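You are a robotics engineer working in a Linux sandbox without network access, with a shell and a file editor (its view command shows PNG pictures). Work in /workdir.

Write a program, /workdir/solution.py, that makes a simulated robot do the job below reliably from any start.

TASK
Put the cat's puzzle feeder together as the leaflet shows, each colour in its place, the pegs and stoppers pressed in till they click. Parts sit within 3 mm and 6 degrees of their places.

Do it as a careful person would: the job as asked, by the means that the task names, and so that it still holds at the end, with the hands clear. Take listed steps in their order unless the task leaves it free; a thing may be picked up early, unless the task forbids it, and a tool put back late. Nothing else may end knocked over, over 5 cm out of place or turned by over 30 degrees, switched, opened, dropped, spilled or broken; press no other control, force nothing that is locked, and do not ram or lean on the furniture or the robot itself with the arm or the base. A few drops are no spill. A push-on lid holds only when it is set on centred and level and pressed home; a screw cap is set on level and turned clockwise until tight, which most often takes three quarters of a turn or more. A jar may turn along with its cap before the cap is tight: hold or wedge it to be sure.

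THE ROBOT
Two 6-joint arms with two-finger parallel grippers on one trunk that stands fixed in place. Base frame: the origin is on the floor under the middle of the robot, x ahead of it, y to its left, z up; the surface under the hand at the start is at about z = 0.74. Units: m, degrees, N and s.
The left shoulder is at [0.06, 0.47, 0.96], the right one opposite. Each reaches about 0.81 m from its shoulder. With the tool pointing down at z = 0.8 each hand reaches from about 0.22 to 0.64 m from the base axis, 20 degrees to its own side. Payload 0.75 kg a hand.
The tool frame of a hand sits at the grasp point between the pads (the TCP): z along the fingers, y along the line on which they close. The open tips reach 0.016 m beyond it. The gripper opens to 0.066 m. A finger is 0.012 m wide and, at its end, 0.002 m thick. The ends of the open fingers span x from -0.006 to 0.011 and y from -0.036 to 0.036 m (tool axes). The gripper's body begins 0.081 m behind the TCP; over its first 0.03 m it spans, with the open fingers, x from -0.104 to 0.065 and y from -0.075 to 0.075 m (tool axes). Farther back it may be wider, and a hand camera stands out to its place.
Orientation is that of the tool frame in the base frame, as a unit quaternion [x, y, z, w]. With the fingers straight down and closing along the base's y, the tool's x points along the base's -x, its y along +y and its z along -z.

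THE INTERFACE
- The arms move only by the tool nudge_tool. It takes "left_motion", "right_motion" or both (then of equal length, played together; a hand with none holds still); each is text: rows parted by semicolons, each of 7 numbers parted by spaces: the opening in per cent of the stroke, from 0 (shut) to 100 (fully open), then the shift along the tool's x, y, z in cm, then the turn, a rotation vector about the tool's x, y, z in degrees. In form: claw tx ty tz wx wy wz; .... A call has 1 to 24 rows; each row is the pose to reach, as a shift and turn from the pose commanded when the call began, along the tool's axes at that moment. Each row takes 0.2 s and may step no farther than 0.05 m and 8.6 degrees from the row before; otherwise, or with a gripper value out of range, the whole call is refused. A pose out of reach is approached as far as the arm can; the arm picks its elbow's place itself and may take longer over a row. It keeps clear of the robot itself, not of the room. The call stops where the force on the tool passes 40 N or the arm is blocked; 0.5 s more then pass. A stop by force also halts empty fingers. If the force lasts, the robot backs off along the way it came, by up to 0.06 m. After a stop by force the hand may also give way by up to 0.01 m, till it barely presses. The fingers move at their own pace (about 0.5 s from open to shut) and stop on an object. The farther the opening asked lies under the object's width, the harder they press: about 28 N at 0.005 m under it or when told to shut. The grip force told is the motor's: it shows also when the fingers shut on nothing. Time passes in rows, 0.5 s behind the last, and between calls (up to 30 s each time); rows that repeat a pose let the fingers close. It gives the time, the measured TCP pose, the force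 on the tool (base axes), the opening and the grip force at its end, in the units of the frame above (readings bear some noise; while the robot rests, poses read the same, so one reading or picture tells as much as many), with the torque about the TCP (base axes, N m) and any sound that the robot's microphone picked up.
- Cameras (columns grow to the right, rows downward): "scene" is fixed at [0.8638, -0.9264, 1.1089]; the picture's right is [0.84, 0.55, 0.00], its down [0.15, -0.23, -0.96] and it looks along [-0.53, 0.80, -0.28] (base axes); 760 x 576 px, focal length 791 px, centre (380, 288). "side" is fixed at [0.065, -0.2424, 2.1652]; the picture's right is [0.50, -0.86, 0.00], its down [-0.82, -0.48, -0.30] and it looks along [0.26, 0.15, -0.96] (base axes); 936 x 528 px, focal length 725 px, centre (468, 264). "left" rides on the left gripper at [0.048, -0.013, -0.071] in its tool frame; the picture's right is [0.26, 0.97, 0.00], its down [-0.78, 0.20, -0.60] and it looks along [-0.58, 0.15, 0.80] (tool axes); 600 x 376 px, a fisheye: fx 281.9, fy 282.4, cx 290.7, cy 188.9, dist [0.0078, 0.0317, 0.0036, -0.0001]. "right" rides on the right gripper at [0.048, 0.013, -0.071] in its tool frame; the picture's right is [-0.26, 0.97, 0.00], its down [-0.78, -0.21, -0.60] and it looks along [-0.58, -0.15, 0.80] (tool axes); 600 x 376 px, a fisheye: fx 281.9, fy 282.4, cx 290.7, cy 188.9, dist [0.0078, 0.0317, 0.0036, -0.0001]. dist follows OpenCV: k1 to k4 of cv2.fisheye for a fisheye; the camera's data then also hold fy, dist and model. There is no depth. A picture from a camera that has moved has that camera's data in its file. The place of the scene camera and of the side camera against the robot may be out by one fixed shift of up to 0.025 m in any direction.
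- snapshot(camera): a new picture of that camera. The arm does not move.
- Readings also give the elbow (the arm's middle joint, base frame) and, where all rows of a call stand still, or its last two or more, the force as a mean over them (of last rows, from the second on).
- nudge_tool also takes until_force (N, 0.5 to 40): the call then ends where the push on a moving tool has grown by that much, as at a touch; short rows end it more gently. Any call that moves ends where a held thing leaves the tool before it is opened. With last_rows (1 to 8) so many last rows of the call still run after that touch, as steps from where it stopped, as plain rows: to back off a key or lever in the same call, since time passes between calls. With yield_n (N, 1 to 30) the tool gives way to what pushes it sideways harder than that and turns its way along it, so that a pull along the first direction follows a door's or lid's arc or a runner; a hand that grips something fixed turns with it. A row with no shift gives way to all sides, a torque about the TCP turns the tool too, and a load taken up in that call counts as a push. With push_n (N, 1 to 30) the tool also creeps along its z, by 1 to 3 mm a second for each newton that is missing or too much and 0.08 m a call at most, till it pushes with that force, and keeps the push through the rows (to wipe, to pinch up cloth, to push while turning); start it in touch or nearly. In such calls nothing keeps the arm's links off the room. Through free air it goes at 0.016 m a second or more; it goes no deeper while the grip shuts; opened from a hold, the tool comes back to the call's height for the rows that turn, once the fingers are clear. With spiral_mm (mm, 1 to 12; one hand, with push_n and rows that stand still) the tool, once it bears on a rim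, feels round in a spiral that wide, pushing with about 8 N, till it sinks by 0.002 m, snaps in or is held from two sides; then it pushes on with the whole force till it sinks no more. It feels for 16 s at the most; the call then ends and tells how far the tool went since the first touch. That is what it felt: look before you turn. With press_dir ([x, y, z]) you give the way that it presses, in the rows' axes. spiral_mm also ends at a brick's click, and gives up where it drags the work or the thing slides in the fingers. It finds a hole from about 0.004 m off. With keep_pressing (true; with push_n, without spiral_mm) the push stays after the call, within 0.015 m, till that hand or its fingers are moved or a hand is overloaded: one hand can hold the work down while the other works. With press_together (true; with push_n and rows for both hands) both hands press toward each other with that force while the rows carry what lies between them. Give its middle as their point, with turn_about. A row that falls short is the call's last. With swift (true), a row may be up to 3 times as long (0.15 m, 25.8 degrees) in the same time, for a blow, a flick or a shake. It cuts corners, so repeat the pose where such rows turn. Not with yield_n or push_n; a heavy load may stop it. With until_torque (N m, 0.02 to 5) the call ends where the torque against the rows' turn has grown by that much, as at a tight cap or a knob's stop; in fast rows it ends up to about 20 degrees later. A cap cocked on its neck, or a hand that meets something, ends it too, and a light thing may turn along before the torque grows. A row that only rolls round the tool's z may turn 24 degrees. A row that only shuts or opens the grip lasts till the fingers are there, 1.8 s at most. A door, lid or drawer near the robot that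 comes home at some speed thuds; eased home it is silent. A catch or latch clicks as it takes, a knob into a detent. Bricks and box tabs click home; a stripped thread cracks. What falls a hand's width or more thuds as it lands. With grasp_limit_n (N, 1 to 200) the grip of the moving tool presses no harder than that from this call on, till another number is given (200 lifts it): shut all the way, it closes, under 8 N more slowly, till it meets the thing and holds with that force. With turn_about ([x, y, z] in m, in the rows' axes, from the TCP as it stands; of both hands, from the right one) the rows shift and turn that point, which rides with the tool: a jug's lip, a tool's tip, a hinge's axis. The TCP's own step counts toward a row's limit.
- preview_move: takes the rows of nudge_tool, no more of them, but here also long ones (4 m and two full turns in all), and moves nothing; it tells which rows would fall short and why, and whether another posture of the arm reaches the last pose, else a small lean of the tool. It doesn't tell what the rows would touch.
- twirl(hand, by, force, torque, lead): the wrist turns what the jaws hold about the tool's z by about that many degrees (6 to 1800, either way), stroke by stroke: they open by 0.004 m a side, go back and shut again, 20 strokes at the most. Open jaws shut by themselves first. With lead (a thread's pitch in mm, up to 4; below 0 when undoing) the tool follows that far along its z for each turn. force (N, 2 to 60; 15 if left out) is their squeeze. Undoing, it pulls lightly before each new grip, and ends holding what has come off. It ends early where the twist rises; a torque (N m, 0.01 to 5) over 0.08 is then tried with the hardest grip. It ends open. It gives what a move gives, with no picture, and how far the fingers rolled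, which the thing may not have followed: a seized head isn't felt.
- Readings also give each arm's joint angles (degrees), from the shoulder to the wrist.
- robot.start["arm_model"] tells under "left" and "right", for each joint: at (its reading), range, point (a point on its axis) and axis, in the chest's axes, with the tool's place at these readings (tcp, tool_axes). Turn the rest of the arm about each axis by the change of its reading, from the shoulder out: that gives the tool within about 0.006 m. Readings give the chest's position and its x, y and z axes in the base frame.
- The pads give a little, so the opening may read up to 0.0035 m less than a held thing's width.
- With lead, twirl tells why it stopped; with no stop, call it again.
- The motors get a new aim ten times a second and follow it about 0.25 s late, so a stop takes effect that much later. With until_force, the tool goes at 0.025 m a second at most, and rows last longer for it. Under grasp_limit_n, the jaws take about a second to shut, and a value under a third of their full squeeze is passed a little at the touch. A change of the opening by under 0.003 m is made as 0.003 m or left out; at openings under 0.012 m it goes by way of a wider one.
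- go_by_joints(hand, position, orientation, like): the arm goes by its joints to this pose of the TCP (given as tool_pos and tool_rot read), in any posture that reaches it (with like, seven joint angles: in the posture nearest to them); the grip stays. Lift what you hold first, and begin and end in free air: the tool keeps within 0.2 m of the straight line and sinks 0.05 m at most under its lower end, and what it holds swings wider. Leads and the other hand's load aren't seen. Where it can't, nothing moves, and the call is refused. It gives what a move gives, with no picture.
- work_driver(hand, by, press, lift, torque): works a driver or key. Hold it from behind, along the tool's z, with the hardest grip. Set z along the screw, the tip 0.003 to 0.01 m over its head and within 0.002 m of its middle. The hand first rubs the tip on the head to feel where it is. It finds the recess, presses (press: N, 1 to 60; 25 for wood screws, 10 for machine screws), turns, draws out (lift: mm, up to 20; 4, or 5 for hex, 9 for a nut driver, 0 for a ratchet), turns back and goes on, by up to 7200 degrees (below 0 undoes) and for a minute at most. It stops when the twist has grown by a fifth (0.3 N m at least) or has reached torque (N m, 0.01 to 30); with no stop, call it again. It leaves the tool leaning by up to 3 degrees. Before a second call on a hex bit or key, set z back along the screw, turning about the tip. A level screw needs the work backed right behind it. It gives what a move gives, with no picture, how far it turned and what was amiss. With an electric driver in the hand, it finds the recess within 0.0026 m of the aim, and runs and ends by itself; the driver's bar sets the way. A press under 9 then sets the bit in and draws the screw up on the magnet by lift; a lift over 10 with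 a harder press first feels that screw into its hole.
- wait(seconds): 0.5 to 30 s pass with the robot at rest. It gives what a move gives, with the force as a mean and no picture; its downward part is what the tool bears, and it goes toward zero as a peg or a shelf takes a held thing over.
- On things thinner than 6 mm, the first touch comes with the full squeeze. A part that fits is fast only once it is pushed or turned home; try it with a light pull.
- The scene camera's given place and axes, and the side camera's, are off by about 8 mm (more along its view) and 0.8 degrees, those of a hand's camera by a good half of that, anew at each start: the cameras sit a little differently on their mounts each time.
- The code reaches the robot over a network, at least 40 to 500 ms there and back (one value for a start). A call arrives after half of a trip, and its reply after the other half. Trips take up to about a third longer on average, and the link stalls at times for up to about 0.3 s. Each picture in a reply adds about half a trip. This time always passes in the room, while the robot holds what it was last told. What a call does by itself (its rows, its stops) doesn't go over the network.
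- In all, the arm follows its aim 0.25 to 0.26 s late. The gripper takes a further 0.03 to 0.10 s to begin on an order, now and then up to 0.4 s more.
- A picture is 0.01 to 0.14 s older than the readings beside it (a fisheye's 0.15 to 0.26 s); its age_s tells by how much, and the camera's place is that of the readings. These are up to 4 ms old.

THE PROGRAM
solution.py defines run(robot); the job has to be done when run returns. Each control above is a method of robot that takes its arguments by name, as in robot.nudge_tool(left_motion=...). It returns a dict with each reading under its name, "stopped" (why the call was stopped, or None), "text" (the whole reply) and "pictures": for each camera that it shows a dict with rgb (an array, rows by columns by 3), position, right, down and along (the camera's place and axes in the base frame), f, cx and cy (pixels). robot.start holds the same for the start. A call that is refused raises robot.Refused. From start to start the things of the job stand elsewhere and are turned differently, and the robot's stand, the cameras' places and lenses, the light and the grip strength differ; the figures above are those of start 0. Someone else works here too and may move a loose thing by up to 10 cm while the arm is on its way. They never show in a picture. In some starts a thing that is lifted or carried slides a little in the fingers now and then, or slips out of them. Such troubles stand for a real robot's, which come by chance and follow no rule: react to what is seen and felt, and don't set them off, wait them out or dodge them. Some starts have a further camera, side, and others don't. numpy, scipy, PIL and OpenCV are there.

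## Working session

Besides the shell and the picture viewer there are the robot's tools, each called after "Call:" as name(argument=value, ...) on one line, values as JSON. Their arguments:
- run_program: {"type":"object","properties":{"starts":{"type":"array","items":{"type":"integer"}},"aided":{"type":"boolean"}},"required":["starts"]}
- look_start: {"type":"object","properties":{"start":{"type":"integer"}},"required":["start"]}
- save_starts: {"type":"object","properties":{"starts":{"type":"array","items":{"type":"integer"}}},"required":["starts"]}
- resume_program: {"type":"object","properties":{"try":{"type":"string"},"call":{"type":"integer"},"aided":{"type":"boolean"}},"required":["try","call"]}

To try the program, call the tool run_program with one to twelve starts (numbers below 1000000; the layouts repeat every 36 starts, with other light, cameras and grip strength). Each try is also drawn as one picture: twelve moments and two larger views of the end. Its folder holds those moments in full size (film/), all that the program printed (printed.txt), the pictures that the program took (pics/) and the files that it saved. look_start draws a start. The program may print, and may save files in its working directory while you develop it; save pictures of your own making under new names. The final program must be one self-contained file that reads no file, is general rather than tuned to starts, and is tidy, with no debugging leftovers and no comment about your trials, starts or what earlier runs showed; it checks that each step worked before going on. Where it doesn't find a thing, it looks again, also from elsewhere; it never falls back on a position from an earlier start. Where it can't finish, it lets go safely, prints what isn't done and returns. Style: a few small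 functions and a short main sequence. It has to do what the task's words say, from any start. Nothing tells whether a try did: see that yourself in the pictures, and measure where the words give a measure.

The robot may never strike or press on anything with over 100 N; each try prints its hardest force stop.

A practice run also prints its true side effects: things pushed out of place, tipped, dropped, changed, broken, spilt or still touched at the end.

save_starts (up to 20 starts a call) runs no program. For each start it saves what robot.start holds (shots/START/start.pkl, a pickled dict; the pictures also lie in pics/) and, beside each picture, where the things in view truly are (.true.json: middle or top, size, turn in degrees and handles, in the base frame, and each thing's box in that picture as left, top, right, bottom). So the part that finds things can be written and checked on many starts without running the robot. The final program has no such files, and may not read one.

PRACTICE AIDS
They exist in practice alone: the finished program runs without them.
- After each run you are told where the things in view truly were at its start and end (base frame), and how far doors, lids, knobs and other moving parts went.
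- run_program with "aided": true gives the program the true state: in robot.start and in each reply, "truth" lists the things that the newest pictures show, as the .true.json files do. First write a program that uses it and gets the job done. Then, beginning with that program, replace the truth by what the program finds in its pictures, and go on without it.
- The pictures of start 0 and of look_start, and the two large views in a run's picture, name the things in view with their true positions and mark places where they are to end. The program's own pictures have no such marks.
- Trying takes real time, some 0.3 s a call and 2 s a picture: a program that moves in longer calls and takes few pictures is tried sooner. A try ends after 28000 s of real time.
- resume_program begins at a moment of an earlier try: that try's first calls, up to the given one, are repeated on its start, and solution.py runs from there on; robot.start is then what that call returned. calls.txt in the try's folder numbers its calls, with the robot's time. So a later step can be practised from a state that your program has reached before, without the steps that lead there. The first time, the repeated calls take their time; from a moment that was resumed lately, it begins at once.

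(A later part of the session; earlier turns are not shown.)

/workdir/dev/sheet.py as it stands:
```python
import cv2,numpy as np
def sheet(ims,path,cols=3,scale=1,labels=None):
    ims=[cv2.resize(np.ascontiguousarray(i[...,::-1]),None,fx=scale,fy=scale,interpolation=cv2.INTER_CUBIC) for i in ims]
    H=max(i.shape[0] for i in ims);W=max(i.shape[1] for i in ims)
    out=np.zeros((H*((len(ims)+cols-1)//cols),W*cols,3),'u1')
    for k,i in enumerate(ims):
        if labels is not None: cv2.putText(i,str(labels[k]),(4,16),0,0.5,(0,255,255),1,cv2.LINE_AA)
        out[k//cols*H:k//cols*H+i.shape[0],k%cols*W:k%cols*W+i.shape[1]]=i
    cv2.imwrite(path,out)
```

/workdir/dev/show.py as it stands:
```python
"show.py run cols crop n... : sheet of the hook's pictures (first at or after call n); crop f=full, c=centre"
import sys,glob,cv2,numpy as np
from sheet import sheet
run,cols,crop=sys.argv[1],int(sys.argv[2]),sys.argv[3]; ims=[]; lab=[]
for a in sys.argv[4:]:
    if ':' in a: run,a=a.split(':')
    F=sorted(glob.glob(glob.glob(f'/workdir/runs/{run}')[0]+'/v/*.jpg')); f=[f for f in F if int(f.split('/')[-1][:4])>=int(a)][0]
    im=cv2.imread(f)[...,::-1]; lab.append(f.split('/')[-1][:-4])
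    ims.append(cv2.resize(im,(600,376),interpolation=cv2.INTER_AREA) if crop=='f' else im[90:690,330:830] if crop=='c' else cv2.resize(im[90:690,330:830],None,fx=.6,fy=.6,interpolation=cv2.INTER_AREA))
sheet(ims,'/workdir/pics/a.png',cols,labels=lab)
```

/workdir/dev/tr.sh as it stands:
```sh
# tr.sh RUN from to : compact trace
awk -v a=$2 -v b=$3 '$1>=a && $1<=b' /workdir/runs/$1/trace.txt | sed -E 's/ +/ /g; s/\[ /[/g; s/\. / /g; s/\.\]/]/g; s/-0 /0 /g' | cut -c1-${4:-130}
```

Call:
run_program(starts=[253,257,267,272,274,280,287,276,282,254])

```text
start 253: the program ran to its end; ended at 1252 s after 887 calls; force stops 0; side effects: none; picture: runs/018_start253/film.png
truly, at the start (base frame, m): puzzle feeder base middle [0.429, -0.02, 0.763], turned 80.0 degrees; wavy fence middle [0.364, -0.257, 0.771], turned -91.0 degrees; wavy fence middle [0.364, -0.303, 0.771], turned -91.0 degrees; wavy fence middle [0.363, -0.349, 0.771], turned -91.0 degrees; treat well middle [0.393, 0.385, 0.767], turned 74.0 degrees; treat well middle [0.315, 0.28, 0.767], turned 135.0 degrees; treat well middle [0.491, 0.242, 0.767], turned -162.0 degrees; knob cover middle [0.425, 0.315, 0.766], turned -158.0 degrees; knob cover middle [0.361, 0.209, 0.766], turned 1.0 degrees; knob cover middle [0.536, 0.358, 0.766], turned 169.0 degrees; forked post middle [0.484, 0.35, 0.794], turned -91.0 degrees; forked post middle [0.483, 0.29, 0.794], turned -91.0 degrees; treat drum middle [0.657, 0.319, 0.759], turned 86.0 degrees; tall peg middle [0.353, -0.22, 0.761], turned 99.0 degrees; short peg middle [0.43, -0.222, 0.761], turned 60.0 degrees; tall peg middle [0.6, -0.232, 0.757], turned -30.0 degrees
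truly, at the end (base frame, m): puzzle feeder base middle [0.429, -0.02, 0.763], turned 80.0 degrees; wavy fence middle [0.49, 0.026, 0.779], turned -100.0 degrees; wavy fence middle [0.504, 0.101, 0.779], turned -100.0 degrees; wavy fence middle [0.497, 0.064, 0.779], turned 80.0 degrees; treat well middle [0.471, -0.092, 0.775], turned 155.0 degrees; treat well middle [0.461, -0.153, 0.775], turned -107.0 degrees; treat well middle [0.482, -0.033, 0.775], turned -142.0 degrees; knob cover middle [0.46, -0.154, 0.797], turned -136.0 degrees; knob cover middle [0.47, -0.092, 0.797], turned 80.0 degrees; knob cover middle [0.482, -0.033, 0.797], turned 7.0 degrees; forked post middle [0.347, -0.143, 0.802], turned -100.0 degrees; forked post middle [0.368, -0.024, 0.802], turned 80.0 degrees; treat drum middle [0.357, -0.084, 0.824], turned 80.0 degrees; tall peg middle [0.384, 0.123, 0.794], turned -170.0 degrees; short peg middle [0.429, 0.115, 0.783], turned -176.0 degrees; tall peg middle [0.421, 0.072, 0.794], turned -162.0 degrees
po po dr st st ta ta ta sh sh sh fe fe fe we we we re ye bl ok | calls 887 troubles 1 real 1844 cpu 92

start 257: the program ran to its end; ended at 2674 s after 1865 calls; force stops 0; side effects: puzzle cup0 is still touched; picture: runs/018_start257/film.png
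truly, at the start (base frame, m): puzzle feeder base middle [0.451, -0.092, 0.763], turned 114.0 degrees; wavy fence middle [0.368, -0.308, 0.771], turned -92.0 degrees; wavy fence middle [0.366, -0.354, 0.771], turned -92.0 degrees; wavy fence middle [0.365, -0.4, 0.771], turned -92.0 degrees; treat well middle [0.332, 0.305, 0.767], turned 87.0 degrees; treat well middle [0.338, 0.232, 0.767], turned -92.0 degrees; treat well middle [0.336, 0.152, 0.767], turned -92.0 degrees; knob cover middle [0.402, 0.219, 0.766], turned 75.0 degrees; knob cover middle [0.411, 0.15, 0.766], turned -92.0 degrees; knob cover middle [0.433, 0.329, 0.766], turned 172.0 degrees; forked post middle [0.495, 0.298, 0.794], turned -92.0 degrees; forked post middle [0.493, 0.238, 0.794], turned -92.0 degrees; treat drum middle [0.569, 0.276, 0.777], turned -90.0 degrees; tall peg middle [0.308, -0.333, 0.761], turned -2.0 degrees; short peg middle [0.419, -0.483, 0.761], turned 113.0 degrees; tall peg middle [0.296, -0.437, 0.761], turned 84.0 degrees
truly, at the end (base frame, m): puzzle feeder base middle [0.48, -0.144, 0.77], turned 135.0 degrees; wavy fence middle [0.449, -0.04, 0.782], turned -45.0 degrees; wavy fence middle [0.476, -0.067, 0.784], turned -45.0 degrees; wavy fence middle [0.422, -0.013, 0.78], turned -45.0 degrees; treat well middle [0.519, -0.105, 0.801], turned 33.0 degrees; treat well middle [0.562, -0.15, 0.785], turned -95.0 degrees; treat well middle [0.606, -0.192, 0.788], turned 149.0 degrees; knob cover middle [0.402, 0.22, 0.766], turned 75.0 degrees; knob cover middle [0.411, 0.15, 0.766], turned -92.0 degrees; knob cover middle [0.433, 0.33, 0.766], turned 172.0 degrees; forked post middle [0.447, -0.195, 0.811], turned -45.0 degrees; forked post middle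 [0.532, -0.279, 0.816], turned 135.0 degrees; treat drum middle [0.488, -0.235, 0.835], turned 135.0 degrees; tall peg middle [0.425, -0.3, 0.761], turned 14.0 degrees; short peg middle [0.368, -0.066, 0.784], turned -147.0 degrees; tall peg middle [0.399, -0.097, 0.797], turned -178.0 degrees
OUT
po po dr st st ta ta ta sh sh sh fe fe fe we we | calls 1865 troubles 23 real 4201 cpu 158

start 267: the program ran to its end; ended at 1611 s after 1011 calls; force stops 0; side effects: none; picture: runs/018_start267/film.png
truly, at the start (base frame, m): puzzle feeder base middle [0.507, -0.034, 0.763], turned 73.0 degrees; wavy fence middle [0.42, -0.254, 0.771], turned -90.0 degrees; wavy fence middle [0.42, -0.3, 0.771], turned -90.0 degrees; wavy fence middle [0.42, -0.346, 0.771], turned -90.0 degrees; treat well middle [0.375, 0.365, 0.767], turned -90.0 degrees; treat well middle [0.357, 0.297, 0.767], turned -52.0 degrees; treat well middle [0.355, 0.202, 0.767], turned -141.0 degrees; knob cover middle [0.439, 0.274, 0.766], turned -72.0 degrees; knob cover middle [0.45, 0.205, 0.766], turned -90.0 degrees; knob cover middle [0.464, 0.428, 0.76], turned -126.0 degrees; forked post middle [0.53, 0.355, 0.794], turned -90.0 degrees; forked post middle [0.53, 0.295, 0.794], turned -90.0 degrees; treat drum middle [0.594, 0.391, 0.771], turned -85.0 degrees; tall peg middle [0.348, -0.271, 0.761], turned -63.0 degrees; short peg middle [0.433, -0.444, 0.749], turned -94.0 degrees; tall peg middle [0.631, -0.342, 0.761], turned 160.0 degrees
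truly, at the end (base frame, m): puzzle feeder base middle [0.507, -0.034, 0.763], turned 73.0 degrees; wavy fence middle [0.596, 0.077, 0.779], turned 73.0 degrees; wavy fence middle [0.584, 0.041, 0.779], turned 73.0 degrees; wavy fence middle [0.573, 0.005, 0.779], turned -107.0 degrees; treat well middle [0.521, -0.17, 0.775], turned -156.0 degrees; treat well middle [0.54, -0.111, 0.775], turned -119.0 degrees; treat well middle [0.557, -0.053, 0.775], turned 172.0 degrees; knob cover middle [0.521, -0.17, 0.797], turned -119.0 degrees; knob cover middle [0.54, -0.111, 0.797], turned -122.0 degrees; knob cover middle [0.557, -0.053, 0.797], turned 157.0 degrees; forked post middle [0.445, -0.031, 0.802], turned -107.0 degrees; forked post middle [0.411, -0.146, 0.802], turned -107.0 degrees; treat drum middle [0.427, -0.089, 0.824], turned -107.0 degrees; tall peg middle [0.51, 0.058, 0.794], turned 73.0 degrees; short peg middle [0.466, 0.072, 0.783], turned -7.0 degrees; tall peg middle [0.453, 0.029, 0.794], turned 167.0 degrees
po po dr st st ta ta ta sh sh sh fe fe fe we we we re ye bl ok | calls 1009 troubles 2 real 2311 cpu 115

start 272: the program ran to its end; ended at 927 s after 747 calls; force stops 0; side effects: none; picture: runs/018_start272/film.png
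truly, at the start (base frame, m): puzzle feeder base middle [0.357, -0.149, 0.763], turned 101.0 degrees; wavy fence middle [0.32, -0.354, 0.771], turned -90.0 degrees; wavy fence middle [0.32, -0.4, 0.771], turned -90.0 degrees; wavy fence middle [0.32, -0.446, 0.771], turned -90.0 degrees; treat well middle [0.275, 0.265, 0.767], turned -90.0 degrees; treat well middle [0.275, 0.185, 0.767], turned -90.0 degrees; treat well middle [0.275, 0.105, 0.767], turned -90.0 degrees; knob cover middle [0.35, 0.185, 0.766], turned -90.0 degrees; knob cover middle [0.373, 0.078, 0.766], turned 18.0 degrees; knob cover middle [0.349, 0.322, 0.761], turned 128.0 degrees; forked post middle [0.43, 0.255, 0.794], turned -90.0 degrees; forked post middle [0.43, 0.195, 0.794], turned -90.0 degrees; treat drum middle [0.469, 0.213, 0.771], turned -90.0 degrees; tall peg middle [0.259, -0.408, 0.761], turned -21.0 degrees; short peg middle [0.345, -0.493, 0.761], turned -57.0 degrees; tall peg middle [0.539, -0.41, 0.761], turned -1.0 degrees
truly, at the end (base frame, m): puzzle feeder base middle [0.357, -0.149, 0.763], turned 101.0 degrees; wavy fence middle [0.32, -0.354, 0.771], turned -90.0 degrees; wavy fence middle [0.32, -0.4, 0.771], turned -90.0 degrees; wavy fence middle [0.32, -0.446, 0.771], turned -90.0 degrees; treat well middle [0.275, 0.265, 0.767], turned -90.0 degrees; treat well middle [0.275, 0.185, 0.767], turned -90.0 degrees; treat well middle [0.275, 0.105, 0.767], turned -90.0 degrees; knob cover middle [0.35, 0.185, 0.766], turned -90.0 degrees; knob cover middle [0.373, 0.078, 0.766], turned 18.0 degrees; knob cover middle [0.349, 0.323, 0.761], turned 128.0 degrees; forked post middle [0.301, -0.174, 0.802], turned -79.0 degrees; forked post middle [0.323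, -0.293, 0.802], turned 100.0 degrees; treat drum middle [0.313, -0.235, 0.824], turned 100.0 degrees; tall peg middle [0.259, -0.407, 0.761], turned -21.0 degrees; short peg middle [0.345, -0.493, 0.761], turned -57.0 degrees; tall peg middle [0.539, -0.41, 0.761], turned 0.0 degrees
Stopped: it didn't stay in place. Not done: drum, stopper, tall peg, short peg, fence, well, red cover, yellow cover, blue cover
po po | calls 747 troubles 1 real 1497 cpu 69

start 274: the program ran to its end; ended at 1271 s after 908 calls; force stops 0; side effects: none; picture: runs/018_start274/film.png
truly, at the start (base frame, m): puzzle feeder base middle [0.462, -0.099, 0.763], turned 80.0 degrees; wavy fence middle [0.37, -0.304, 0.771], turned -90.0 degrees; wavy fence middle [0.37, -0.35, 0.771], turned -90.0 degrees; wavy fence middle [0.37, -0.396, 0.771], turned -90.0 degrees; treat well middle [0.325, 0.315, 0.767], turned -90.0 degrees; treat well middle [0.325, 0.235, 0.767], turned -90.0 degrees; treat well middle [0.325, 0.155, 0.767], turned -90.0 degrees; knob cover middle [0.4, 0.235, 0.766], turned -90.0 degrees; knob cover middle [0.388, 0.172, 0.766], turned -179.0 degrees; knob cover middle [0.434, 0.352, 0.766], turned -8.0 degrees; forked post middle [0.48, 0.305, 0.794], turned -90.0 degrees; forked post middle [0.48, 0.245, 0.794], turned -90.0 degrees; treat drum middle [0.601, 0.332, 0.77], turned 11.0 degrees; tall peg middle [0.288, -0.044, 0.761], turned -49.0 degrees; short peg middle [0.591, -0.417, 0.761], turned -123.0 degrees; tall peg middle [0.451, -0.317, 0.761], turned -1.0 degrees
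truly, at the end (base frame, m): puzzle feeder base middle [0.462, -0.099, 0.763], turned 80.0 degrees; wavy fence middle [0.523, -0.053, 0.779], turned 80.0 degrees; wavy fence middle [0.536, 0.022, 0.779], turned -100.0 degrees; wavy fence middle [0.529, -0.016, 0.779], turned 80.0 degrees; treat well middle [0.494, -0.231, 0.775], turned 1.0 degrees; treat well middle [0.504, -0.172, 0.775], turned 0.0 degrees; treat well middle [0.516, -0.111, 0.775], turned -86.0 degrees; knob cover middle [0.494, -0.23, 0.797], turned 22.0 degrees; knob cover middle [0.504, -0.172, 0.797], turned -141.0 degrees; knob cover middle [0.515, -0.111, 0.797], turned 118.0 degrees; forked post middle [0.4, -0.103, 0.802], turned -100.0 degrees; forked post middle [0.38, -0.221, 0.802], turned 80.0 degrees; treat drum middle [0.39, -0.163, 0.824], turned -100.0 degrees; tall peg middle [0.416, 0.044, 0.794], turned 54.0 degrees; short peg middle [0.462, 0.036, 0.783], turned -23.0 degrees; tall peg middle [0.401, -0.042, 0.794], turned 123.0 degrees
po po dr st st ta ta ta sh sh sh fe fe fe we we we re ye bl ok | calls 906 troubles 1 real 1977 cpu 100

start 280: the program ran to its end; ended at 2538 s after 1520 calls; force stops 0; side effects: none; picture: runs/018_start280/film.png
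truly, at the start (base frame, m): puzzle feeder base middle [0.44, -0.109, 0.763], turned 175.0 degrees; wavy fence middle [0.363, -0.313, 0.771], turned -91.0 degrees; wavy fence middle [0.362, -0.359, 0.771], turned -91.0 degrees; wavy fence middle [0.362, -0.405, 0.771], turned -91.0 degrees; treat well middle [0.385, 0.315, 0.767], turned 22.0 degrees; treat well middle [0.477, 0.363, 0.762], turned 31.0 degrees; treat well middle [0.582, 0.122, 0.767], turned 16.0 degrees; knob cover middle [0.401, 0.226, 0.766], turned -91.0 degrees; knob cover middle [0.323, 0.229, 0.766], turned -124.0 degrees; knob cover middle [0.499, 0.075, 0.766], turned -28.0 degrees; forked post middle [0.482, 0.295, 0.794], turned -91.0 degrees; forked post middle [0.481, 0.235, 0.794], turned -91.0 degrees; treat drum middle [0.344, 0.127, 0.771], turned 177.0 degrees; tall peg middle [0.361, -0.257, 0.761], turned 0.0 degrees; short peg middle [0.487, -0.268, 0.761], turned 62.0 degrees; tall peg middle [0.306, -0.338, 0.761], turned 17.0 degrees
truly, at the end (base frame, m): puzzle feeder base middle [0.44, -0.109, 0.763], turned 175.0 degrees; wavy fence middle [0.389, -0.052, 0.779], turned -5.0 degrees; wavy fence middle [0.314, -0.045, 0.779], turned -5.0 degrees; wavy fence middle [0.351, -0.048, 0.779], turned -5.0 degrees; treat well middle [0.509, -0.06, 0.775], turned 75.0 degrees; treat well middle [0.57, -0.066, 0.775], turned 172.0 degrees; treat well middle [0.448, -0.055, 0.775], turned 0.0 degrees; knob cover middle [0.57, -0.065, 0.797], turned 174.0 degrees; knob cover middle [0.508, -0.06, 0.797], turned -39.0 degrees; knob cover middle [0.448, -0.055, 0.797], turned -110.0 degrees; forked post middle [0.569, -0.181, 0.802], turned -6.0 degrees; forked post middle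 [0.449, -0.17, 0.802], turned -5.0 degrees; treat drum middle [0.511, -0.175, 0.824], turned 175.0 degrees; tall peg middle [0.349, -0.124, 0.793], turned -105.0 degrees; short peg middle [0.306, -0.12, 0.783], turned -61.0 degrees; tall peg middle [0.301, -0.166, 0.794], turned -34.0 degrees
po po dr st st ta ta ta sh sh sh fe fe fe we we we re ye bl ok | calls 1520 troubles 2 real 3657 cpu 221

start 287: the program ran to its end; ended at 1757 s after 1338 calls; force stops 0; side effects: none; picture: runs/018_start287/film.png
truly, at the start (base frame, m): puzzle feeder base middle [0.49, 0.099, 0.763], turned 179.0 degrees; wavy fence middle [0.404, -0.221, 0.771], turned -90.0 degrees; wavy fence middle [0.404, -0.267, 0.771], turned -90.0 degrees; wavy fence middle [0.403, -0.313, 0.771], turned -90.0 degrees; treat well middle [0.363, 0.421, 0.767], turned -60.0 degrees; treat well middle [0.552, 0.452, 0.763], turned -129.0 degrees; treat well middle [0.361, 0.238, 0.767], turned -90.0 degrees; knob cover middle [0.436, 0.317, 0.766], turned -90.0 degrees; knob cover middle [0.436, 0.237, 0.766], turned -90.0 degrees; knob cover middle [0.471, 0.458, 0.76], turned 170.0 degrees; forked post middle [0.517, 0.387, 0.794], turned -90.0 degrees; forked post middle [0.516, 0.327, 0.794], turned -90.0 degrees; treat drum middle [0.627, 0.289, 0.771], turned 95.0 degrees; tall peg middle [0.479, -0.065, 0.761], turned 104.0 degrees; short peg middle [0.609, -0.299, 0.761], turned -165.0 degrees; tall peg middle [0.35, -0.382, 0.761], turned 26.0 degrees
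truly, at the end (base frame, m): puzzle feeder base middle [0.5, 0.039, 0.763], turned -164.0 degrees; wavy fence middle [0.432, 0.074, 0.78], turned -164.0 degrees; wavy fence middle [0.359, 0.054, 0.78], turned -164.0 degrees; wavy fence middle [0.395, 0.064, 0.78], turned -164.0 degrees; treat well middle [0.489, 0.092, 0.775], turned 139.0 degrees; treat well middle [0.606, 0.125, 0.775], turned 134.0 degrees; treat well middle [0.547, 0.109, 0.775], turned 72.0 degrees; knob cover middle [0.605, 0.126, 0.797], turned -26.0 degrees; knob cover middle [0.547, 0.108, 0.797], turned -166.0 degrees; knob cover middle [0.489, 0.092, 0.797], turned 77.0 degrees; forked post middle [0.646, 0.018, 0.802], turned 16.0 degrees; forked post middle [0.53, -0.014, 0.802], turned 16.0 degrees; treat drum middle [0.588, 0.002, 0.824], turned -164.0 degrees; tall peg middle [0.39, -0.064, 0.795], turned -66.0 degrees; short peg middle [0.378, -0.019, 0.783], turned 144.0 degrees; tall peg middle [0.475, -0.04, 0.793], turned -87.0 degrees
po po dr st st ta ta ta sh sh sh fe fe fe we we we re ye bl ok | calls 1338 troubles 4 real 3329 cpu 71

start 276: the program ran to its end; ended at 2858 s after 2074 calls; force stops 0; side effects: none; picture: runs/018_start276/film.png
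truly, at the start (base frame, m): puzzle feeder base middle [0.455, -0.06, 0.763], turned -90.0 degrees; wavy fence middle [0.37, -0.304, 0.771], turned -90.0 degrees; wavy fence middle [0.37, -0.35, 0.771], turned -90.0 degrees; wavy fence middle [0.37, -0.396, 0.771], turned -90.0 degrees; treat well middle [0.337, 0.148, 0.767], turned -12.0 degrees; treat well middle [0.424, 0.156, 0.767], turned 58.0 degrees; treat well middle [0.308, 0.066, 0.767], turned 76.0 degrees; knob cover middle [0.4, 0.235, 0.766], turned -90.0 degrees; knob cover middle [0.593, 0.172, 0.766], turned -88.0 degrees; knob cover middle [0.411, 0.374, 0.761], turned 10.0 degrees; forked post middle [0.48, 0.305, 0.794], turned -90.0 degrees; forked post middle [0.48, 0.245, 0.794], turned -90.0 degrees; treat drum middle [0.735, 0.337, 0.759], turned 93.0 degrees; tall peg middle [0.353, -0.437, 0.761], turned 97.0 degrees; short peg middle [0.492, -0.512, 0.749], turned -25.0 degrees; tall peg middle [0.605, -0.378, 0.758], turned 27.0 degrees
truly, at the end (base frame, m): puzzle feeder base middle [0.454, -0.06, 0.763], turned -90.0 degrees; wavy fence middle [0.402, -0.192, 0.779], turned -90.0 degrees; wavy fence middle [0.402, -0.154, 0.779], turned -90.0 degrees; wavy fence middle [0.401, -0.116, 0.779], turned -90.0 degrees; treat well middle [0.4, 0.065, 0.775], turned 105.0 degrees; treat well middle [0.4, 0.004, 0.775], turned 11.0 degrees; treat well middle [0.4, -0.056, 0.775], turned 47.0 degrees; knob cover middle [0.4, 0.065, 0.797], turned 59.0 degrees; knob cover middle [0.399, 0.005, 0.797], turned 180.0 degrees; knob cover middle [0.411, 0.376, 0.76], turned 10.0 degrees; forked post middle [0.514, -0.045, 0.802], turned -90.0 degrees; forked post middle [0.514, 0.075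, 0.802], turned -90.0 degrees; treat drum middle [0.515, 0.014, 0.824], turned 90.0 degrees; tall peg middle [0.524, -0.193, 0.793], turned -9.0 degrees; short peg middle [0.524, -0.149, 0.782], turned 32.0 degrees; tall peg middle [0.524, -0.105, 0.793], turned -98.0 degrees
OUT
po po dr st st ta ta ta sh sh sh fe fe fe we we we re ye | calls 2074 troubles 16 real 4200 cpu 218

start 282: the program ran to its end; ended at 1145 s after 756 calls; force stops 0; side effects: none; picture: runs/018_start282/film.png
truly, at the start (base frame, m): puzzle feeder base middle [0.515, 0.0, 0.763], turned -91.0 degrees; wavy fence middle [0.428, -0.243, 0.771], turned -91.0 degrees; wavy fence middle [0.427, -0.289, 0.771], turned -91.0 degrees; wavy fence middle [0.427, -0.335, 0.771], turned -91.0 degrees; treat well middle [0.384, 0.395, 0.767], turned -24.0 degrees; treat well middle [0.387, 0.296, 0.767], turned -91.0 degrees; treat well middle [0.387, 0.216, 0.767], turned -91.0 degrees; knob cover middle [0.469, 0.288, 0.766], turned -68.0 degrees; knob cover middle [0.462, 0.216, 0.766], turned -91.0 degrees; knob cover middle [0.483, 0.363, 0.766], turned 1.0 degrees; forked post middle [0.543, 0.365, 0.794], turned -91.0 degrees; forked post middle [0.543, 0.305, 0.794], turned -91.0 degrees; treat drum middle [0.724, 0.243, 0.759], turned 26.0 degrees; tall peg middle [0.574, -0.195, 0.761], turned -119.0 degrees; short peg middle [0.644, -0.29, 0.761], turned -40.0 degrees; tall peg middle [0.384, -0.058, 0.761], turned -51.0 degrees
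truly, at the end (base frame, m): puzzle feeder base middle [0.515, 0.0, 0.763], turned -91.0 degrees; wavy fence middle [0.462, -0.131, 0.779], turned 90.0 degrees; wavy fence middle [0.463, -0.094, 0.779], turned 89.0 degrees; wavy fence middle [0.462, -0.055, 0.779], turned 89.0 degrees; treat well middle [0.463, 0.126, 0.775], turned 83.0 degrees; treat well middle [0.461, 0.064, 0.775], turned 25.0 degrees; treat well middle [0.461, 0.003, 0.775], turned 117.0 degrees; knob cover middle [0.462, 0.126, 0.797], turned -26.0 degrees; knob cover middle [0.462, 0.064, 0.797], turned 123.0 degrees; knob cover middle [0.461, 0.003, 0.797], turned -103.0 degrees; forked post middle [0.576, 0.135, 0.802], turned -91.0 degrees; forked post middle [0.575, 0.015, 0.802], turned -91.0 degrees; treat drum middle [0.576, 0.073, 0.824], turned -90.0 degrees; tall peg middle [0.584, -0.133, 0.794], turned -145.0 degrees; short peg middle [0.538, -0.133, 0.782], turned -146.0 degrees; tall peg middle [0.538, -0.089, 0.794], turned -167.0 degrees
po po dr st st ta ta ta sh sh sh fe fe fe we we we re ye bl ok | calls 756 troubles 3 real 1808 cpu 88

start 254: the program ran to its end; ended at 1145 s after 788 calls; force stops 2, the hardest at 45 N; side effects: none; picture: runs/018_start254/film.png
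truly, at the start (base frame, m): puzzle feeder base middle [0.417, -0.108, 0.763], turned -90.0 degrees; wavy fence middle [0.33, -0.351, 0.771], turned -90.0 degrees; wavy fence middle [0.33, -0.397, 0.771], turned -90.0 degrees; wavy fence middle [0.329, -0.443, 0.771], turned -90.0 degrees; treat well middle [0.275, 0.286, 0.767], turned -167.0 degrees; treat well middle [0.269, 0.11, 0.767], turned -16.0 degrees; treat well middle [0.265, -0.082, 0.767], turned 77.0 degrees; knob cover middle [0.394, 0.182, 0.766], turned 83.0 degrees; knob cover middle [0.375, 0.095, 0.766], turned 72.0 degrees; knob cover middle [0.445, 0.327, 0.76], turned 46.0 degrees; forked post middle [0.445, 0.257, 0.794], turned -90.0 degrees; forked post middle [0.445, 0.197, 0.794], turned -90.0 degrees; treat drum middle [0.52, 0.201, 0.777], turned -90.0 degrees; tall peg middle [0.5, -0.539, 0.757], turned -118.0 degrees; short peg middle [0.41, -0.436, 0.761], turned -17.0 degrees; tall peg middle [0.268, -0.453, 0.761], turned -12.0 degrees
truly, at the end (base frame, m): puzzle feeder base middle [0.416, -0.105, 0.763], turned -89.0 degrees; wavy fence middle [0.366, -0.237, 0.779], turned -90.0 degrees; wavy fence middle [0.365, -0.199, 0.779], turned -89.0 degrees; wavy fence middle [0.365, -0.162, 0.779], turned -89.0 degrees; treat well middle [0.362, -0.103, 0.775], turned -43.0 degrees; treat well middle [0.361, -0.041, 0.775], turned 63.0 degrees; treat well middle [0.36, 0.02, 0.775], turned -10.0 degrees; knob cover middle [0.361, 0.019, 0.797], turned 144.0 degrees; knob cover middle [0.361, -0.041, 0.797], turned 104.0 degrees; knob cover middle [0.361, -0.102, 0.797], turned -127.0 degrees; forked post middle [0.476, -0.089, 0.802], turned -89.0 degrees; forked post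 middle [0.475, 0.031, 0.802], turned 91.0 degrees; treat drum middle [0.476, -0.03, 0.824], turned 91.0 degrees; tall peg middle [0.487, -0.149, 0.794], turned -50.0 degrees; short peg middle [0.441, -0.149, 0.783], turned 141.0 degrees; tall peg middle [0.441, -0.194, 0.793], turned 153.0 degrees
po po dr st st ta ta ta sh sh sh fe fe fe we we we re ye bl ok | calls 787 troubles 4 real 1725 cpu 119
```

```bash
cd /workdir/dev; awk '{print $3}' /tmp/mem.txt | sort -n | tail -1; cat > sumr.sh <<'E'
# sumr.sh RUN : steps and troubles in one line each
grep "TROUBLE\|DONE\|find_base\|STRAY\|CRASH\|HOOK\|INSPECT\|TEXT" /workdir/runs/$1/trace.txt | grep -v "heard: snap" | sed -E 's/ +/ /g; s/TROUBLE/T/; s/DONE /+/; s/the //g' | cut -c1-${2:-60} | tr '\n' ';'; echo
E
for s in 257 272 276 280 287 254; do echo "== $s"; sh sumr.sh 018_start$s; done
```

```text
== 257
 96 +post 25; 142 +post 46; 194 +drum 52; 245 +stopper 51; 297 +stopper 52; 324 +tall peg 27; 380 +tall peg 56; 441 +tall peg 61; 495 TEXT right tool went since first touch: [-0.0035, -0.00; 515 +short peg 74; 569 TEXT right tool went since first touch: [0.0001, 0.0002; 579 +short peg 64; 580 TEXT heard: pop; 583 look [326. 8.] [381. 61.] STRAY base moved [0. 0. 0.]; 586 look [145. 17.] [242. 134.] STRAY base moved [0. 0. 0.]; 598 look [87. 11.] [87. 89.] STRAY base moved [0. 0. 0.]; 598 T base or mat has moved; 598 find_base; 601 look [169. 28.] [175. 269.] STRAY base moved [0. 0. 0.]; 626 look [ 77. 176.] [125. 230.] STRAY base moved [0. 0. 0.; 626 T base or mat has moved; 627 find_base; 675 +short peg 96; 677 look [182. 50.] [206. 82.] STRAY base moved [0. 0. 0.]; 677 T base or mat has moved; 677 find_base; 681 look [190. 31.] [192. 47.] STRAY base moved [0. 0. 0.]; 681 T base or mat has moved; 681 find_base; 708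 +fence 33; 733 +fence 25; 735 look [217. 33.] [223. 55.] STRAY base moved [0. 0. 0.]; 735 T base or mat has moved; 735 find_base; 739 look [220. 20.] [221. 52.] STRAY base moved [0. 0. 0.]; 739 T base or mat has moved; 739 find_base; 743 look [214. 33.] [220. 59.] STRAY base moved [0. 0. 0.]; 743 T base or mat has moved; 743 find_base; 747 look [208. 32.] [223. 47.] STRAY base moved [0. 0. 0.]; 747 T base or mat has moved; 747 find_base; 751 look [220. 19.] [221. 54.] STRAY base moved [0. 0. 0.]; 751 T base or mat has moved; 751 find_base; 755 look [222. 17.] [223. 47.] STRAY base moved [0. 0. 0.]; 755 T base or mat has moved; 755 find_base; 759 look [207. 17.] [218. 50.] STRAY base moved [0. 0. 0.]; 759 T base or mat has moved; 759 find_base; 763 look [223. 31.] [224. 47.] STRAY base moved [0. 0. 0.]; 763 T base or mat has moved; 763 find_base; 767 look [209. 31.] [221. 49.] STRAY base moved [0. 0. 0.]; 767 T base or mat has moved; 767 find_base; 771 look [216. 33.] [217. 55.] STRAY base moved [0. 0. 0.]; 771 T base or mat has moved; 771 find_base; 775 look [204. 21.] [218. 55.] STRAY base moved [0. 0. 0.]; 775 T base or mat has moved; 775 find_base; 779 look [217. 39.] [218. 61.] STRAY base moved [0. 0. 0.]; 779 T base or mat has moved; 779 find_base; 783 look [216. 32.] [217. 53.] STRAY base moved [0. 0. 0.]; 783 T base or mat has moved; 783 find_base; 787 look [217. 33.] [218. 54.] STRAY base moved [0. 0. 0.]; 787 T base or mat has moved; 787 find_base; 791 look [214. 32.] [215. 57.] STRAY base moved [0. 0. 0.]; 791 T base or mat has moved; 791 find_base; 795 look [220. 33.] [221. 47.] STRAY base moved [0. 0. 0.]; 795 T base or mat has moved; 795 find_base; 799 look [220. 32.] [221. 46.] STRAY base moved [0. 0. 0.]; 799 T base or mat has moved; 799 find_base; 803 look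 [206. 31.] [222. 52.] STRAY base moved [0. 0. 0.]; 803 T base or mat has moved; 803 find_base; 818 look [ 5. 114.] [ 18. 287.] STRAY base moved [0. 0. 0.]; 818 T base or mat has moved; 819 find_base; 822 look [155. 100.] [160. 257.] STRAY base moved [0. 0. 0.; 869 +fence 136; 896 +well 27;1170 +well 274;1610 TEXT right tool went since first touch: [-0.0005, -0.00;
== 272
 109 +post 26; 171 +post 62; 745 T it didn't stay in place;
== 276
 39 T blue cover isn't where it was; 53 T blue cover isn't where it was; 88 T blue cover isn't where it was; 218 T blue cover isn't where it was; 378 T blue cover isn't where it was; 459 T it didn't stay in place; 500 TEXT left tool went since first touch: [-0.0005, 0.0009; 507 +post 48; 532 +post 25; 562 +drum 30; 621 +stopper 59; 666 +stopper 45; 718 +tall peg 52; 765 +tall peg 47; 813 +tall peg 48; 871 TEXT right tool went since first touch: [-0.0014, -0.00;1007 +short peg 194;1055 +short peg 48;1108 +short peg 53;1133 +fence 25;1158 +fence 25;1183 +fence 25;1209 +well 26;1236 +well 27;1262 +well 26;1288 +red cover 26;1313 +yellow cover 25;1344 T blue cover isn't where it was;1423 T no blue cover was found;1500 T no blue cover was found;1577 T no blue cover was found;1654 T no blue cover was found;1731 T no blue cover was found;1808 T no blue cover was found;1883 T no blue cover was found;1956 T no blue cover was found;2033 T no blue cover was found;
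== 280
 620 T it didn't stay in place; 669 +post 49; 718 +post 49; 747 +drum 29; 803 +stopper 56; 884 T no stopper was found; 969 +stopper 166;1022 +tall peg 53;1070 +tall peg 48;1097 +tall peg 27;1161 +short peg 64;1204 +short peg 43;1257 +short peg 53;1289 +fence 32;1314 +fence 25;1339 +fence 25;1388 +well 49;1415 +well 27;1441 +well 26;1464 +red cover 23;1488 +yellow cover 24;1513 +blue cover 25;1513 INSPECT;
== 287
 70 +post 26; 97 +post 27; 126 +drum 29; 154 +stopper 28; 185 +stopper 31; 214 +tall peg 29; 264 +tall peg 50; 305 +tall peg 41; 344 +short peg 39; 392 TEXT right tool went since first touch: [0.0004, 0.0015; 415 TEXT right tool went since first touch: [0.0005, 0.002,; 444 TEXT right tool went since first touch: [0.0006, 0.0024; 464 +short peg 120; 505 TEXT right tool went since first touch: [-0.0004, 0.003; 635 TEXT left tool went since first touch: [-0.0036, 0.0043; 652 TEXT left tool went since first touch: [-0.0039, 0.0036; 675 TEXT left tool went since first touch: [-0.0068, 0.0004; 780 TEXT right tool went since first touch: [0.0002, 0.0001; 809 TEXT right tool went since first touch: [-0.0011, -0.00; 838 TEXT right tool went since first touch: [-0.0006, -0.00; 846 T short peg won't go in; 848 look [12. 56.] [ 30. 182.] STRAY base moved [0. 0. 0.]; 848 T base or mat has moved; 849 find_base; 852 look [147. 33.] [152. 272.] STRAY base moved [0. 0. 0.]; 908 +short peg 444; 948 TEXT right hand out of reach, approached as far as arm ; 965 TEXT right hand out of reach, approached as far as arm ; 982 TEXT right hand out of reach, approached as far as arm ; 984 T fence won't go in;1017 TEXT right tool went since first touch: [-0.0043, -0.00;1034 TEXT right tool went since first touch: [-0.0036, -0.00;1051 TEXT right tool went since first touch: [0.0014, -0.002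;1053 T fence won't go in;1086 TEXT right tool went since first touch: [-0.0021, -0.00;1124 +fence 216;1149 +fence 25;1176 +fence 27;1206 +well 30;1233 +well 27;1260 +well 27;1284 +red cover 24;1308 +yellow cover 24;1331 +blue cover 23;1331 INSPECT;
== 254
 71 +post 27; 127 +post 56; 192 +drum 65; 199 T stopper isn't where it was; 213 T stopper isn't where it was; 278 +stopper 86; 323 +stopper 45; 351 +tall peg 28; 377 +tall peg 26; 427 +tall peg 50; 458 +short peg 31; 485 +short peg 27; 493 TEXT stopped in row 1 (right hand): force on tool passe; 495 T stopped in row 1 (right hand): force on tool passed i; 504 TEXT stopped in row 1 (right hand): force on tool passe; 506 T stopped in row 1 (right hand): force on tool passed i; 557 +short peg 72; 582 +fence 25; 607 +fence 25; 632 +fence 25; 657 +well 25; 683 +well 26; 709 +well 26; 732 +red cover 23; 755 +yellow cover 23; 780 +blue cover 25; 780 INSPECT;awk: fatal: cannot open file `/tmp/mem.txt' for reading: No such file or directory
```

```bash
cd /workdir/dev; sh tr.sh 018_start257 515 600 150 | cut -c1-150
```

```text
 515 DONE short peg 74
 515 ===== short peg [45 24 22]
 515 plan short peg [351.8 126.7 9.5] up [1 0 0] right w18 o26 lean -34 c0.0 doubt 0.0 (False,)
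 518 recheck 0.81 [0.6 0.7]
 523 closed w16.5 miss [-0.3 0.3 -1.5 0.1 -0.1 0.2]
 525 grip 69/83 w16.5 [0.2 0.1 0.1 -0.1 0.1 0.2] slid 0.03 reg 174/177
 525 place GOAL [-2.8 -49.6 22 ] cost 3.5 rest 0.0 lean 55 q [61 36 110 -117 34 144]
 528 grip 70/84 w16.5 [0 -0.1 0.1 0 -0.2 0 ] slid 0.01 reg 236/248
 530 at [-0.4 -1.1 8.6] [-0.1 0 0.3] F [-6 -7 4]
 531 grip 20/82 w16.5 [0 0 -0.1 0.1 0 -0.1] slid 0.02 reg 190/212
 533 at [-0.8 -0.5 2.3] [-0.1 0.3 0.1] F [-4 -4 4]
 535 at [-1.8 1.5 -0.6] [0.5 0.6 -0.2] F [-7 -12 9]
 537 at [0.3 -0.2 7.8] [-0.3 0 -0.2] F [5 7 -8]
 538 grip 18/82 w16.5 [-0.1 0 -0.1 0 0 0 ] slid 0.01 reg 191/210
 540 at [0.4 -0.7 2.6] [-0.1 -0.2 0 ] F [1 0 3]
 542 at [-0.8 1.8 -3.1] [0.1 0.5 -0.3] F [-6 -10 7]
 544 at [-2.1 3.7 -4.5] [0.9 0.9 -0.3] F [-7 -11 13]
 546 at [-2 3.9 -4.6] [1.1 0.9 -0.3] F [0 -2 12]
 548 at [-1.7 3.1 -6.7] [1 0.5 -0.1] F [-2 -3 13]
 550 at [0.2 -1.5 8 ] [-0.4 0 0.1] F [2 6 -6]
 551 grip 24/82 w16.5 [-0.1 0 -0.1 0 0 0 ] slid -0.00 reg 185/211
 553 at [-0.2 0.2 2.4] [-0.2 0.1 0.1] F [-5 -7 4]
 555 at [-0.7 1.2 -1.8] [0.6 0.3 -0.1] F [-6 -10 10]
 557 at [-1.2 2.6 -6.6] [0.6 0.2 -0.1] F [-8 -10 12]
 559 at [-1.5 3 -6.5] [0.9 0.8 -0.1] F [-2 -5 10]
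 561 at [-1.5 3 -6.5] [0.9 0.7 -0.2] F [-1 -4 14]
 563 at [0.3 -0.4 7.7] [-0.2 -0.1 -0.4] F [5 8 -8]
 564 grip 22/82 w16.5 [-0.1 0 0 0 0 0 ] slid 0.01 reg 187/213
 566 at [0 -1 3.4] [-0.2 0.3 0 ] F [0 1 3]
 568 at [-0.6 0.6 -2.1] [0.4 0.4 0 ] F [-5 -7 9]
 568 seek
 569 TEXT the right tool went since the first touch: [0.0001, 0.0002, -0.0056] | stopped in row 2 (right hand): it sank and bears again, or is held fr
 571 at [-0.8 1.1 -7.5] [1 0.8 -0.6] F [0 1 0]
 573 at [-0.7 0.9 -9.1] [0.5 0.2 -0.2] F [-2 -4 12]
 574 TEXT heard: snap
 575 at [-0.1 0.1 -12.8] [0.1 0 -0.2] F [0 0 12]
 577 at [-0.1 0 -12.8] [0.1 0.1 -0.3] F [0 -2 -1]
 577 let_go w16.5
 579 DONE short peg 64
 579 ===== short peg [89 70 22]
 579 plan short peg [238.8 0.8 10.2] up [1 0 0.1] right w10 o14 lean -15 c0.8 > left w18 o34 lean -38 c0.0 doubt 0.0 (False,)
 579 ROUTE gap 2.3 at 1/36 ends 3.7 20.1
 580 TEXT heard: pop
 581 recheck 0.00 [9 6.3]
 583 look [326 8] [381 61] STRAY base moved [0 0 0]
 586 look [145 17] [242 134] STRAY base moved [0 0 0]
 586 recheck 0.74 [0.8 3.9]
 594 closed w8.6 miss [-0.9 0.3 -0.1 0.2 -0.3 0.1]
 596 grip 75/87 w8.5 [-0.3 -0.2 -0.3 -0.1 0.4 -0.6] slid 0.03 reg 174/256
 598 look [87 11] [87 89] STRAY base moved [0 0 0]
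 598 TROUBLE the base or the mat has moved
 598 recover
 598 find_base
```

```bash
cd /workdir/dev; python show.py 018_start257 3 f 546 566 583 586 598 601
```

```text
(no output)
```

View /workdir/pics/a.png

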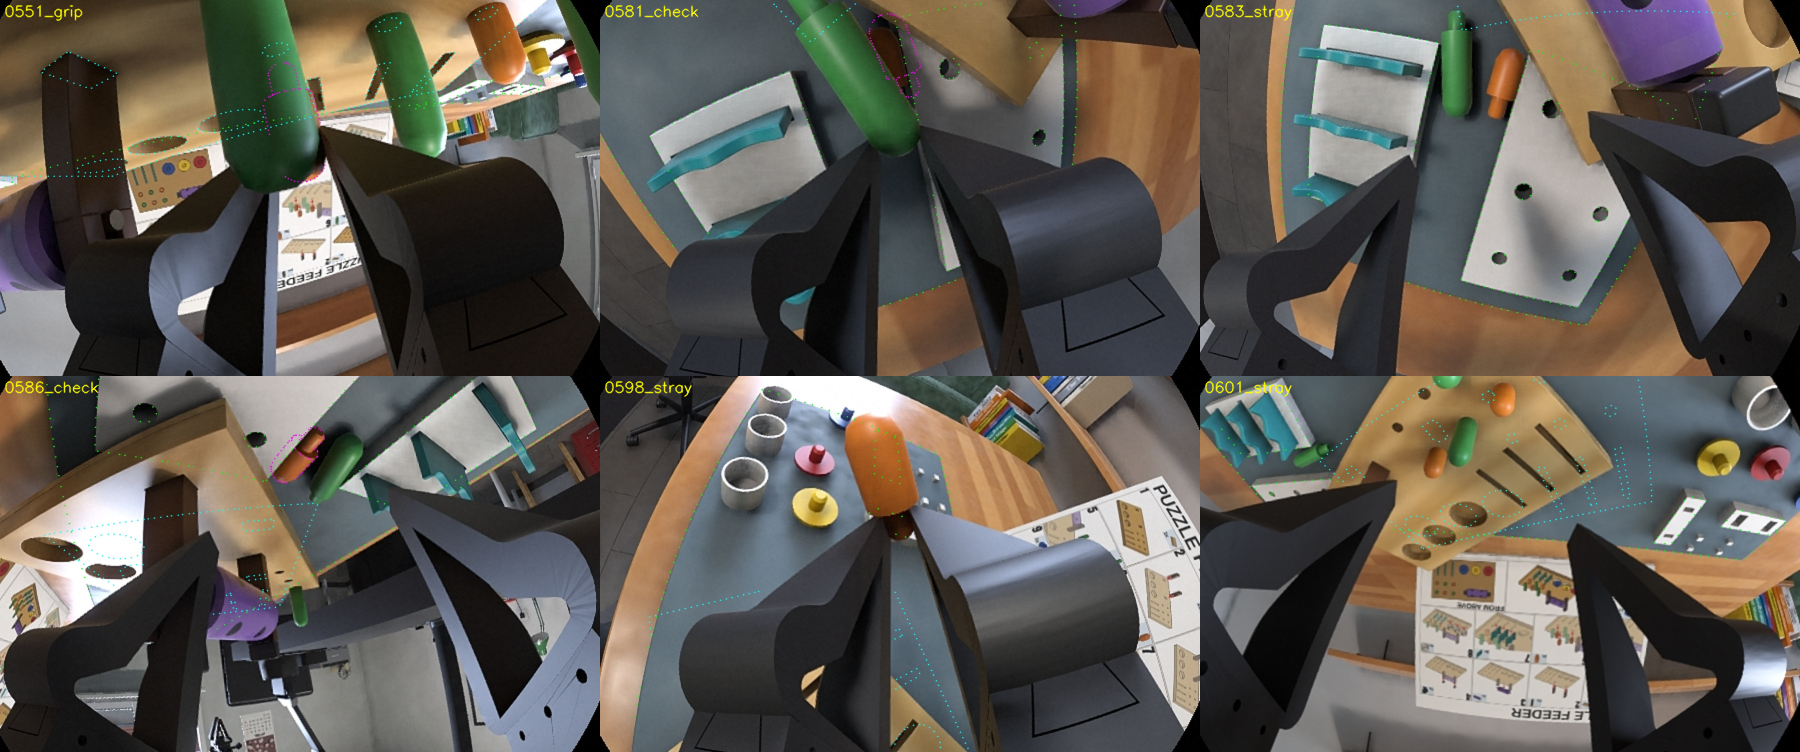

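```bash
cd /workdir/dev
sh tr.sh 018_start272 171 260 150 | grep -v " at \[" | head -24; echo; sh tr.sh 018_start276 0 90 150 | sed -E 's/(po|fe|dr|re|ye|ta|sh|we)[0-9]+ //g' | head -30; sh tr.sh 018_start280 0 200 150 | sed -E 's/(po|fe|dr|re|ye|ta|sh|we)[0-9]+ //g' | head -16;  sh tr.sh 018_start280 803 930 150 | sed -E 's/(po|fe|dr|re|ye|ta|sh|we)[0-9]+ //g' | grep -v " at \[" | head -20
```

```text
 171 recheck 0.63 [0.4 0.1]
 171 DONE post 62
 171 ===== drum [-75 60 71.5]
 171 plan drum [-322.6 63.2 22.6] up [1 0.2 0 ] left w38 o54 lean 16 c0.0 doubt 0.0 (False,)
 174 recheck 0.69 [2.4 3.3]
 179 closed w36.7 miss [0.6 0.6 0.1 -0.2 -0.2 -0.2]
 181 grip 105/189 w36.7 [-0.1 -0.1 1.4 -0.2 0.8 -0.1] slid 0.15 reg 203/225
 181 place spot [-120 -10 41.1] cost 0.2 rest 4.1 lean 11 q [51 49 63 9 62 -44]
 183 grip 143/189 w36.7 [0.1 -0.1 0.2 0 -0.1 0.2] slid 0.03 reg 273/308
 189 let_go w36.7
 192 recheck 0.76 [3.8 1.7]
 192 plan drum [-120.3 -12.7 43.6] up [1 0 0] right w38 o54 lean 18 c0.0 doubt 0.0 (False,)
 195 recheck 0.83 [4 1.3]
 200 closed w36.3 miss [0.2 1 1.4 -0.3 0.2 -0.2]
 202 grip 128/214 w36.3 [-0.4 0 1.3 0.1 -0.2 -0.3] slid 0.18 reg 170/172
 202 place GOAL [123.8 -93.4 71.5] cost 0.5 rest 0.0 lean 20 q [51 21 110 -18 65 138]
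 205 grip 78/203 w36.3 [0.6 0.1 2.3 0.2 0.1 -0.1] slid 0.37 reg 186/189
 208 grip 182/209 w36.3 [0 0 0.2 0 -0.1 -0.1] slid 0.01 reg 205/208
 220 let_go w36.3
 223 recheck 0.85 [2.7 0.4]
 223 plan drum [123.1 -92.6 73.9] up [1 0 -0] right w38 o54 lean 10 c0.0 doubt 0.0 (False,)
 225 recheck 0.85 [0.4 0.2]
 230 closed w36.3 miss [0.6 0.3 -0.2 -0.1 0 0.2]
 232 grip 169/206 w36.3 [-0.1 0.1 0.6 0.1 0.3 0 ] slid 0.05 reg 190/197

 12 look [179 252] [223 259] base moved [-6.7 -0.5 0.2]
 35 survey 14 bl59 st73 st63 missing [] hints 0
 39 recheck 0.49 [2.3 2.7]
 39 TROUBLE the blue cover isn't where it was
 39 recover
 43 survey 4 st73 st63 bl50 missing [] hints 0
 48 recheck 0.72 [1.7 4.8]
 53 recheck 0.43 [1.9 3.6]
 53 TROUBLE the blue cover isn't where it was
 53 recover
 57 survey 4 st73 st68 missing ['blue cover'] hints 1
 82 survey 16 st73 st68 missing ['blue cover'] hints 1
 84 survey 17 st73 st68 bl52 missing [] hints 0
 88 recheck 0.46 [1.8 4.6]
 88 TROUBLE the blue cover isn't where it was
 88 recover
 35 survey 14 bl84 st66 missing ['stopper'] hints 0
 56 survey 24 bl84 st66 missing ['stopper'] hints 0
 60 look [0 0] [0 0] base moved [0 0 0]
 81 survey 36 bl84 st66 missing ['stopper'] hints 0
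 85 recheck 0.65 [3.8 1.5]
 89 recheck 0.79 [1.2 0.6]
 93 recheck 0.67 [1.7 2.4]
 118 survey 41 bl84 st68 missing ['stopper'] hints 0
 139 survey 41 bl84 st68 missing ['stopper'] hints 0
 143 look [0 0] [0 0] base moved [0 0 0]
 164 survey 41 bl84 st68 missing ['stopper'] hints 1
 166 survey 41 bl84 st68 missing ['stopper'] hints 0
 191 survey 41 bl84 st68 missing ['stopper'] hints 0
 803 DONE stopper 56
 803 ===== stopper [-15 60 93]
 829 survey 12 bl84 missing ['stopper'] hints 1
 831 survey 13 bl84 missing ['stopper'] hints 1
 854 survey 23 bl84 missing ['stopper'] hints 1
 856 survey 24 bl84 missing ['stopper'] hints 1
 861 look [0 0] [0 0] base moved [0 0 0]
 882 survey 36 bl84 missing ['stopper'] hints 1
 884 survey 37 bl84 missing ['stopper'] hints 1
 884 TROUBLE no stopper was found
 884 recover
 909 survey 41 bl84 missing ['stopper'] hints 1
 911 survey 41 bl84 st52 missing [] hints 0
 916 recheck 0.65 [5.2 175.4]
 916 plan stopper [-140.6 -93.3 4.2] up [1 0 0.1] left w21 o37 lean 5 c0.0 doubt 0.4 (False,)
 919 recheck 0.65 [2.9 5.3]
 924 closed w21.1 miss [0.5 0.5 1 -0.1 0 0 ]
 926 grip 51/78 w21.1 [0.7 0.1 0.2 -0.1 0 0.2] slid 0.03 reg 253/286
 926 place spot [-109 -30 6.8] cost 0.7 rest 6.1 lean 0 q [50 59 49 2 73 -42]
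 928 grip 55/78 w21.1 [0 0.1 0 0.1 0 0 ] slid 0.10 reg 150/165
```

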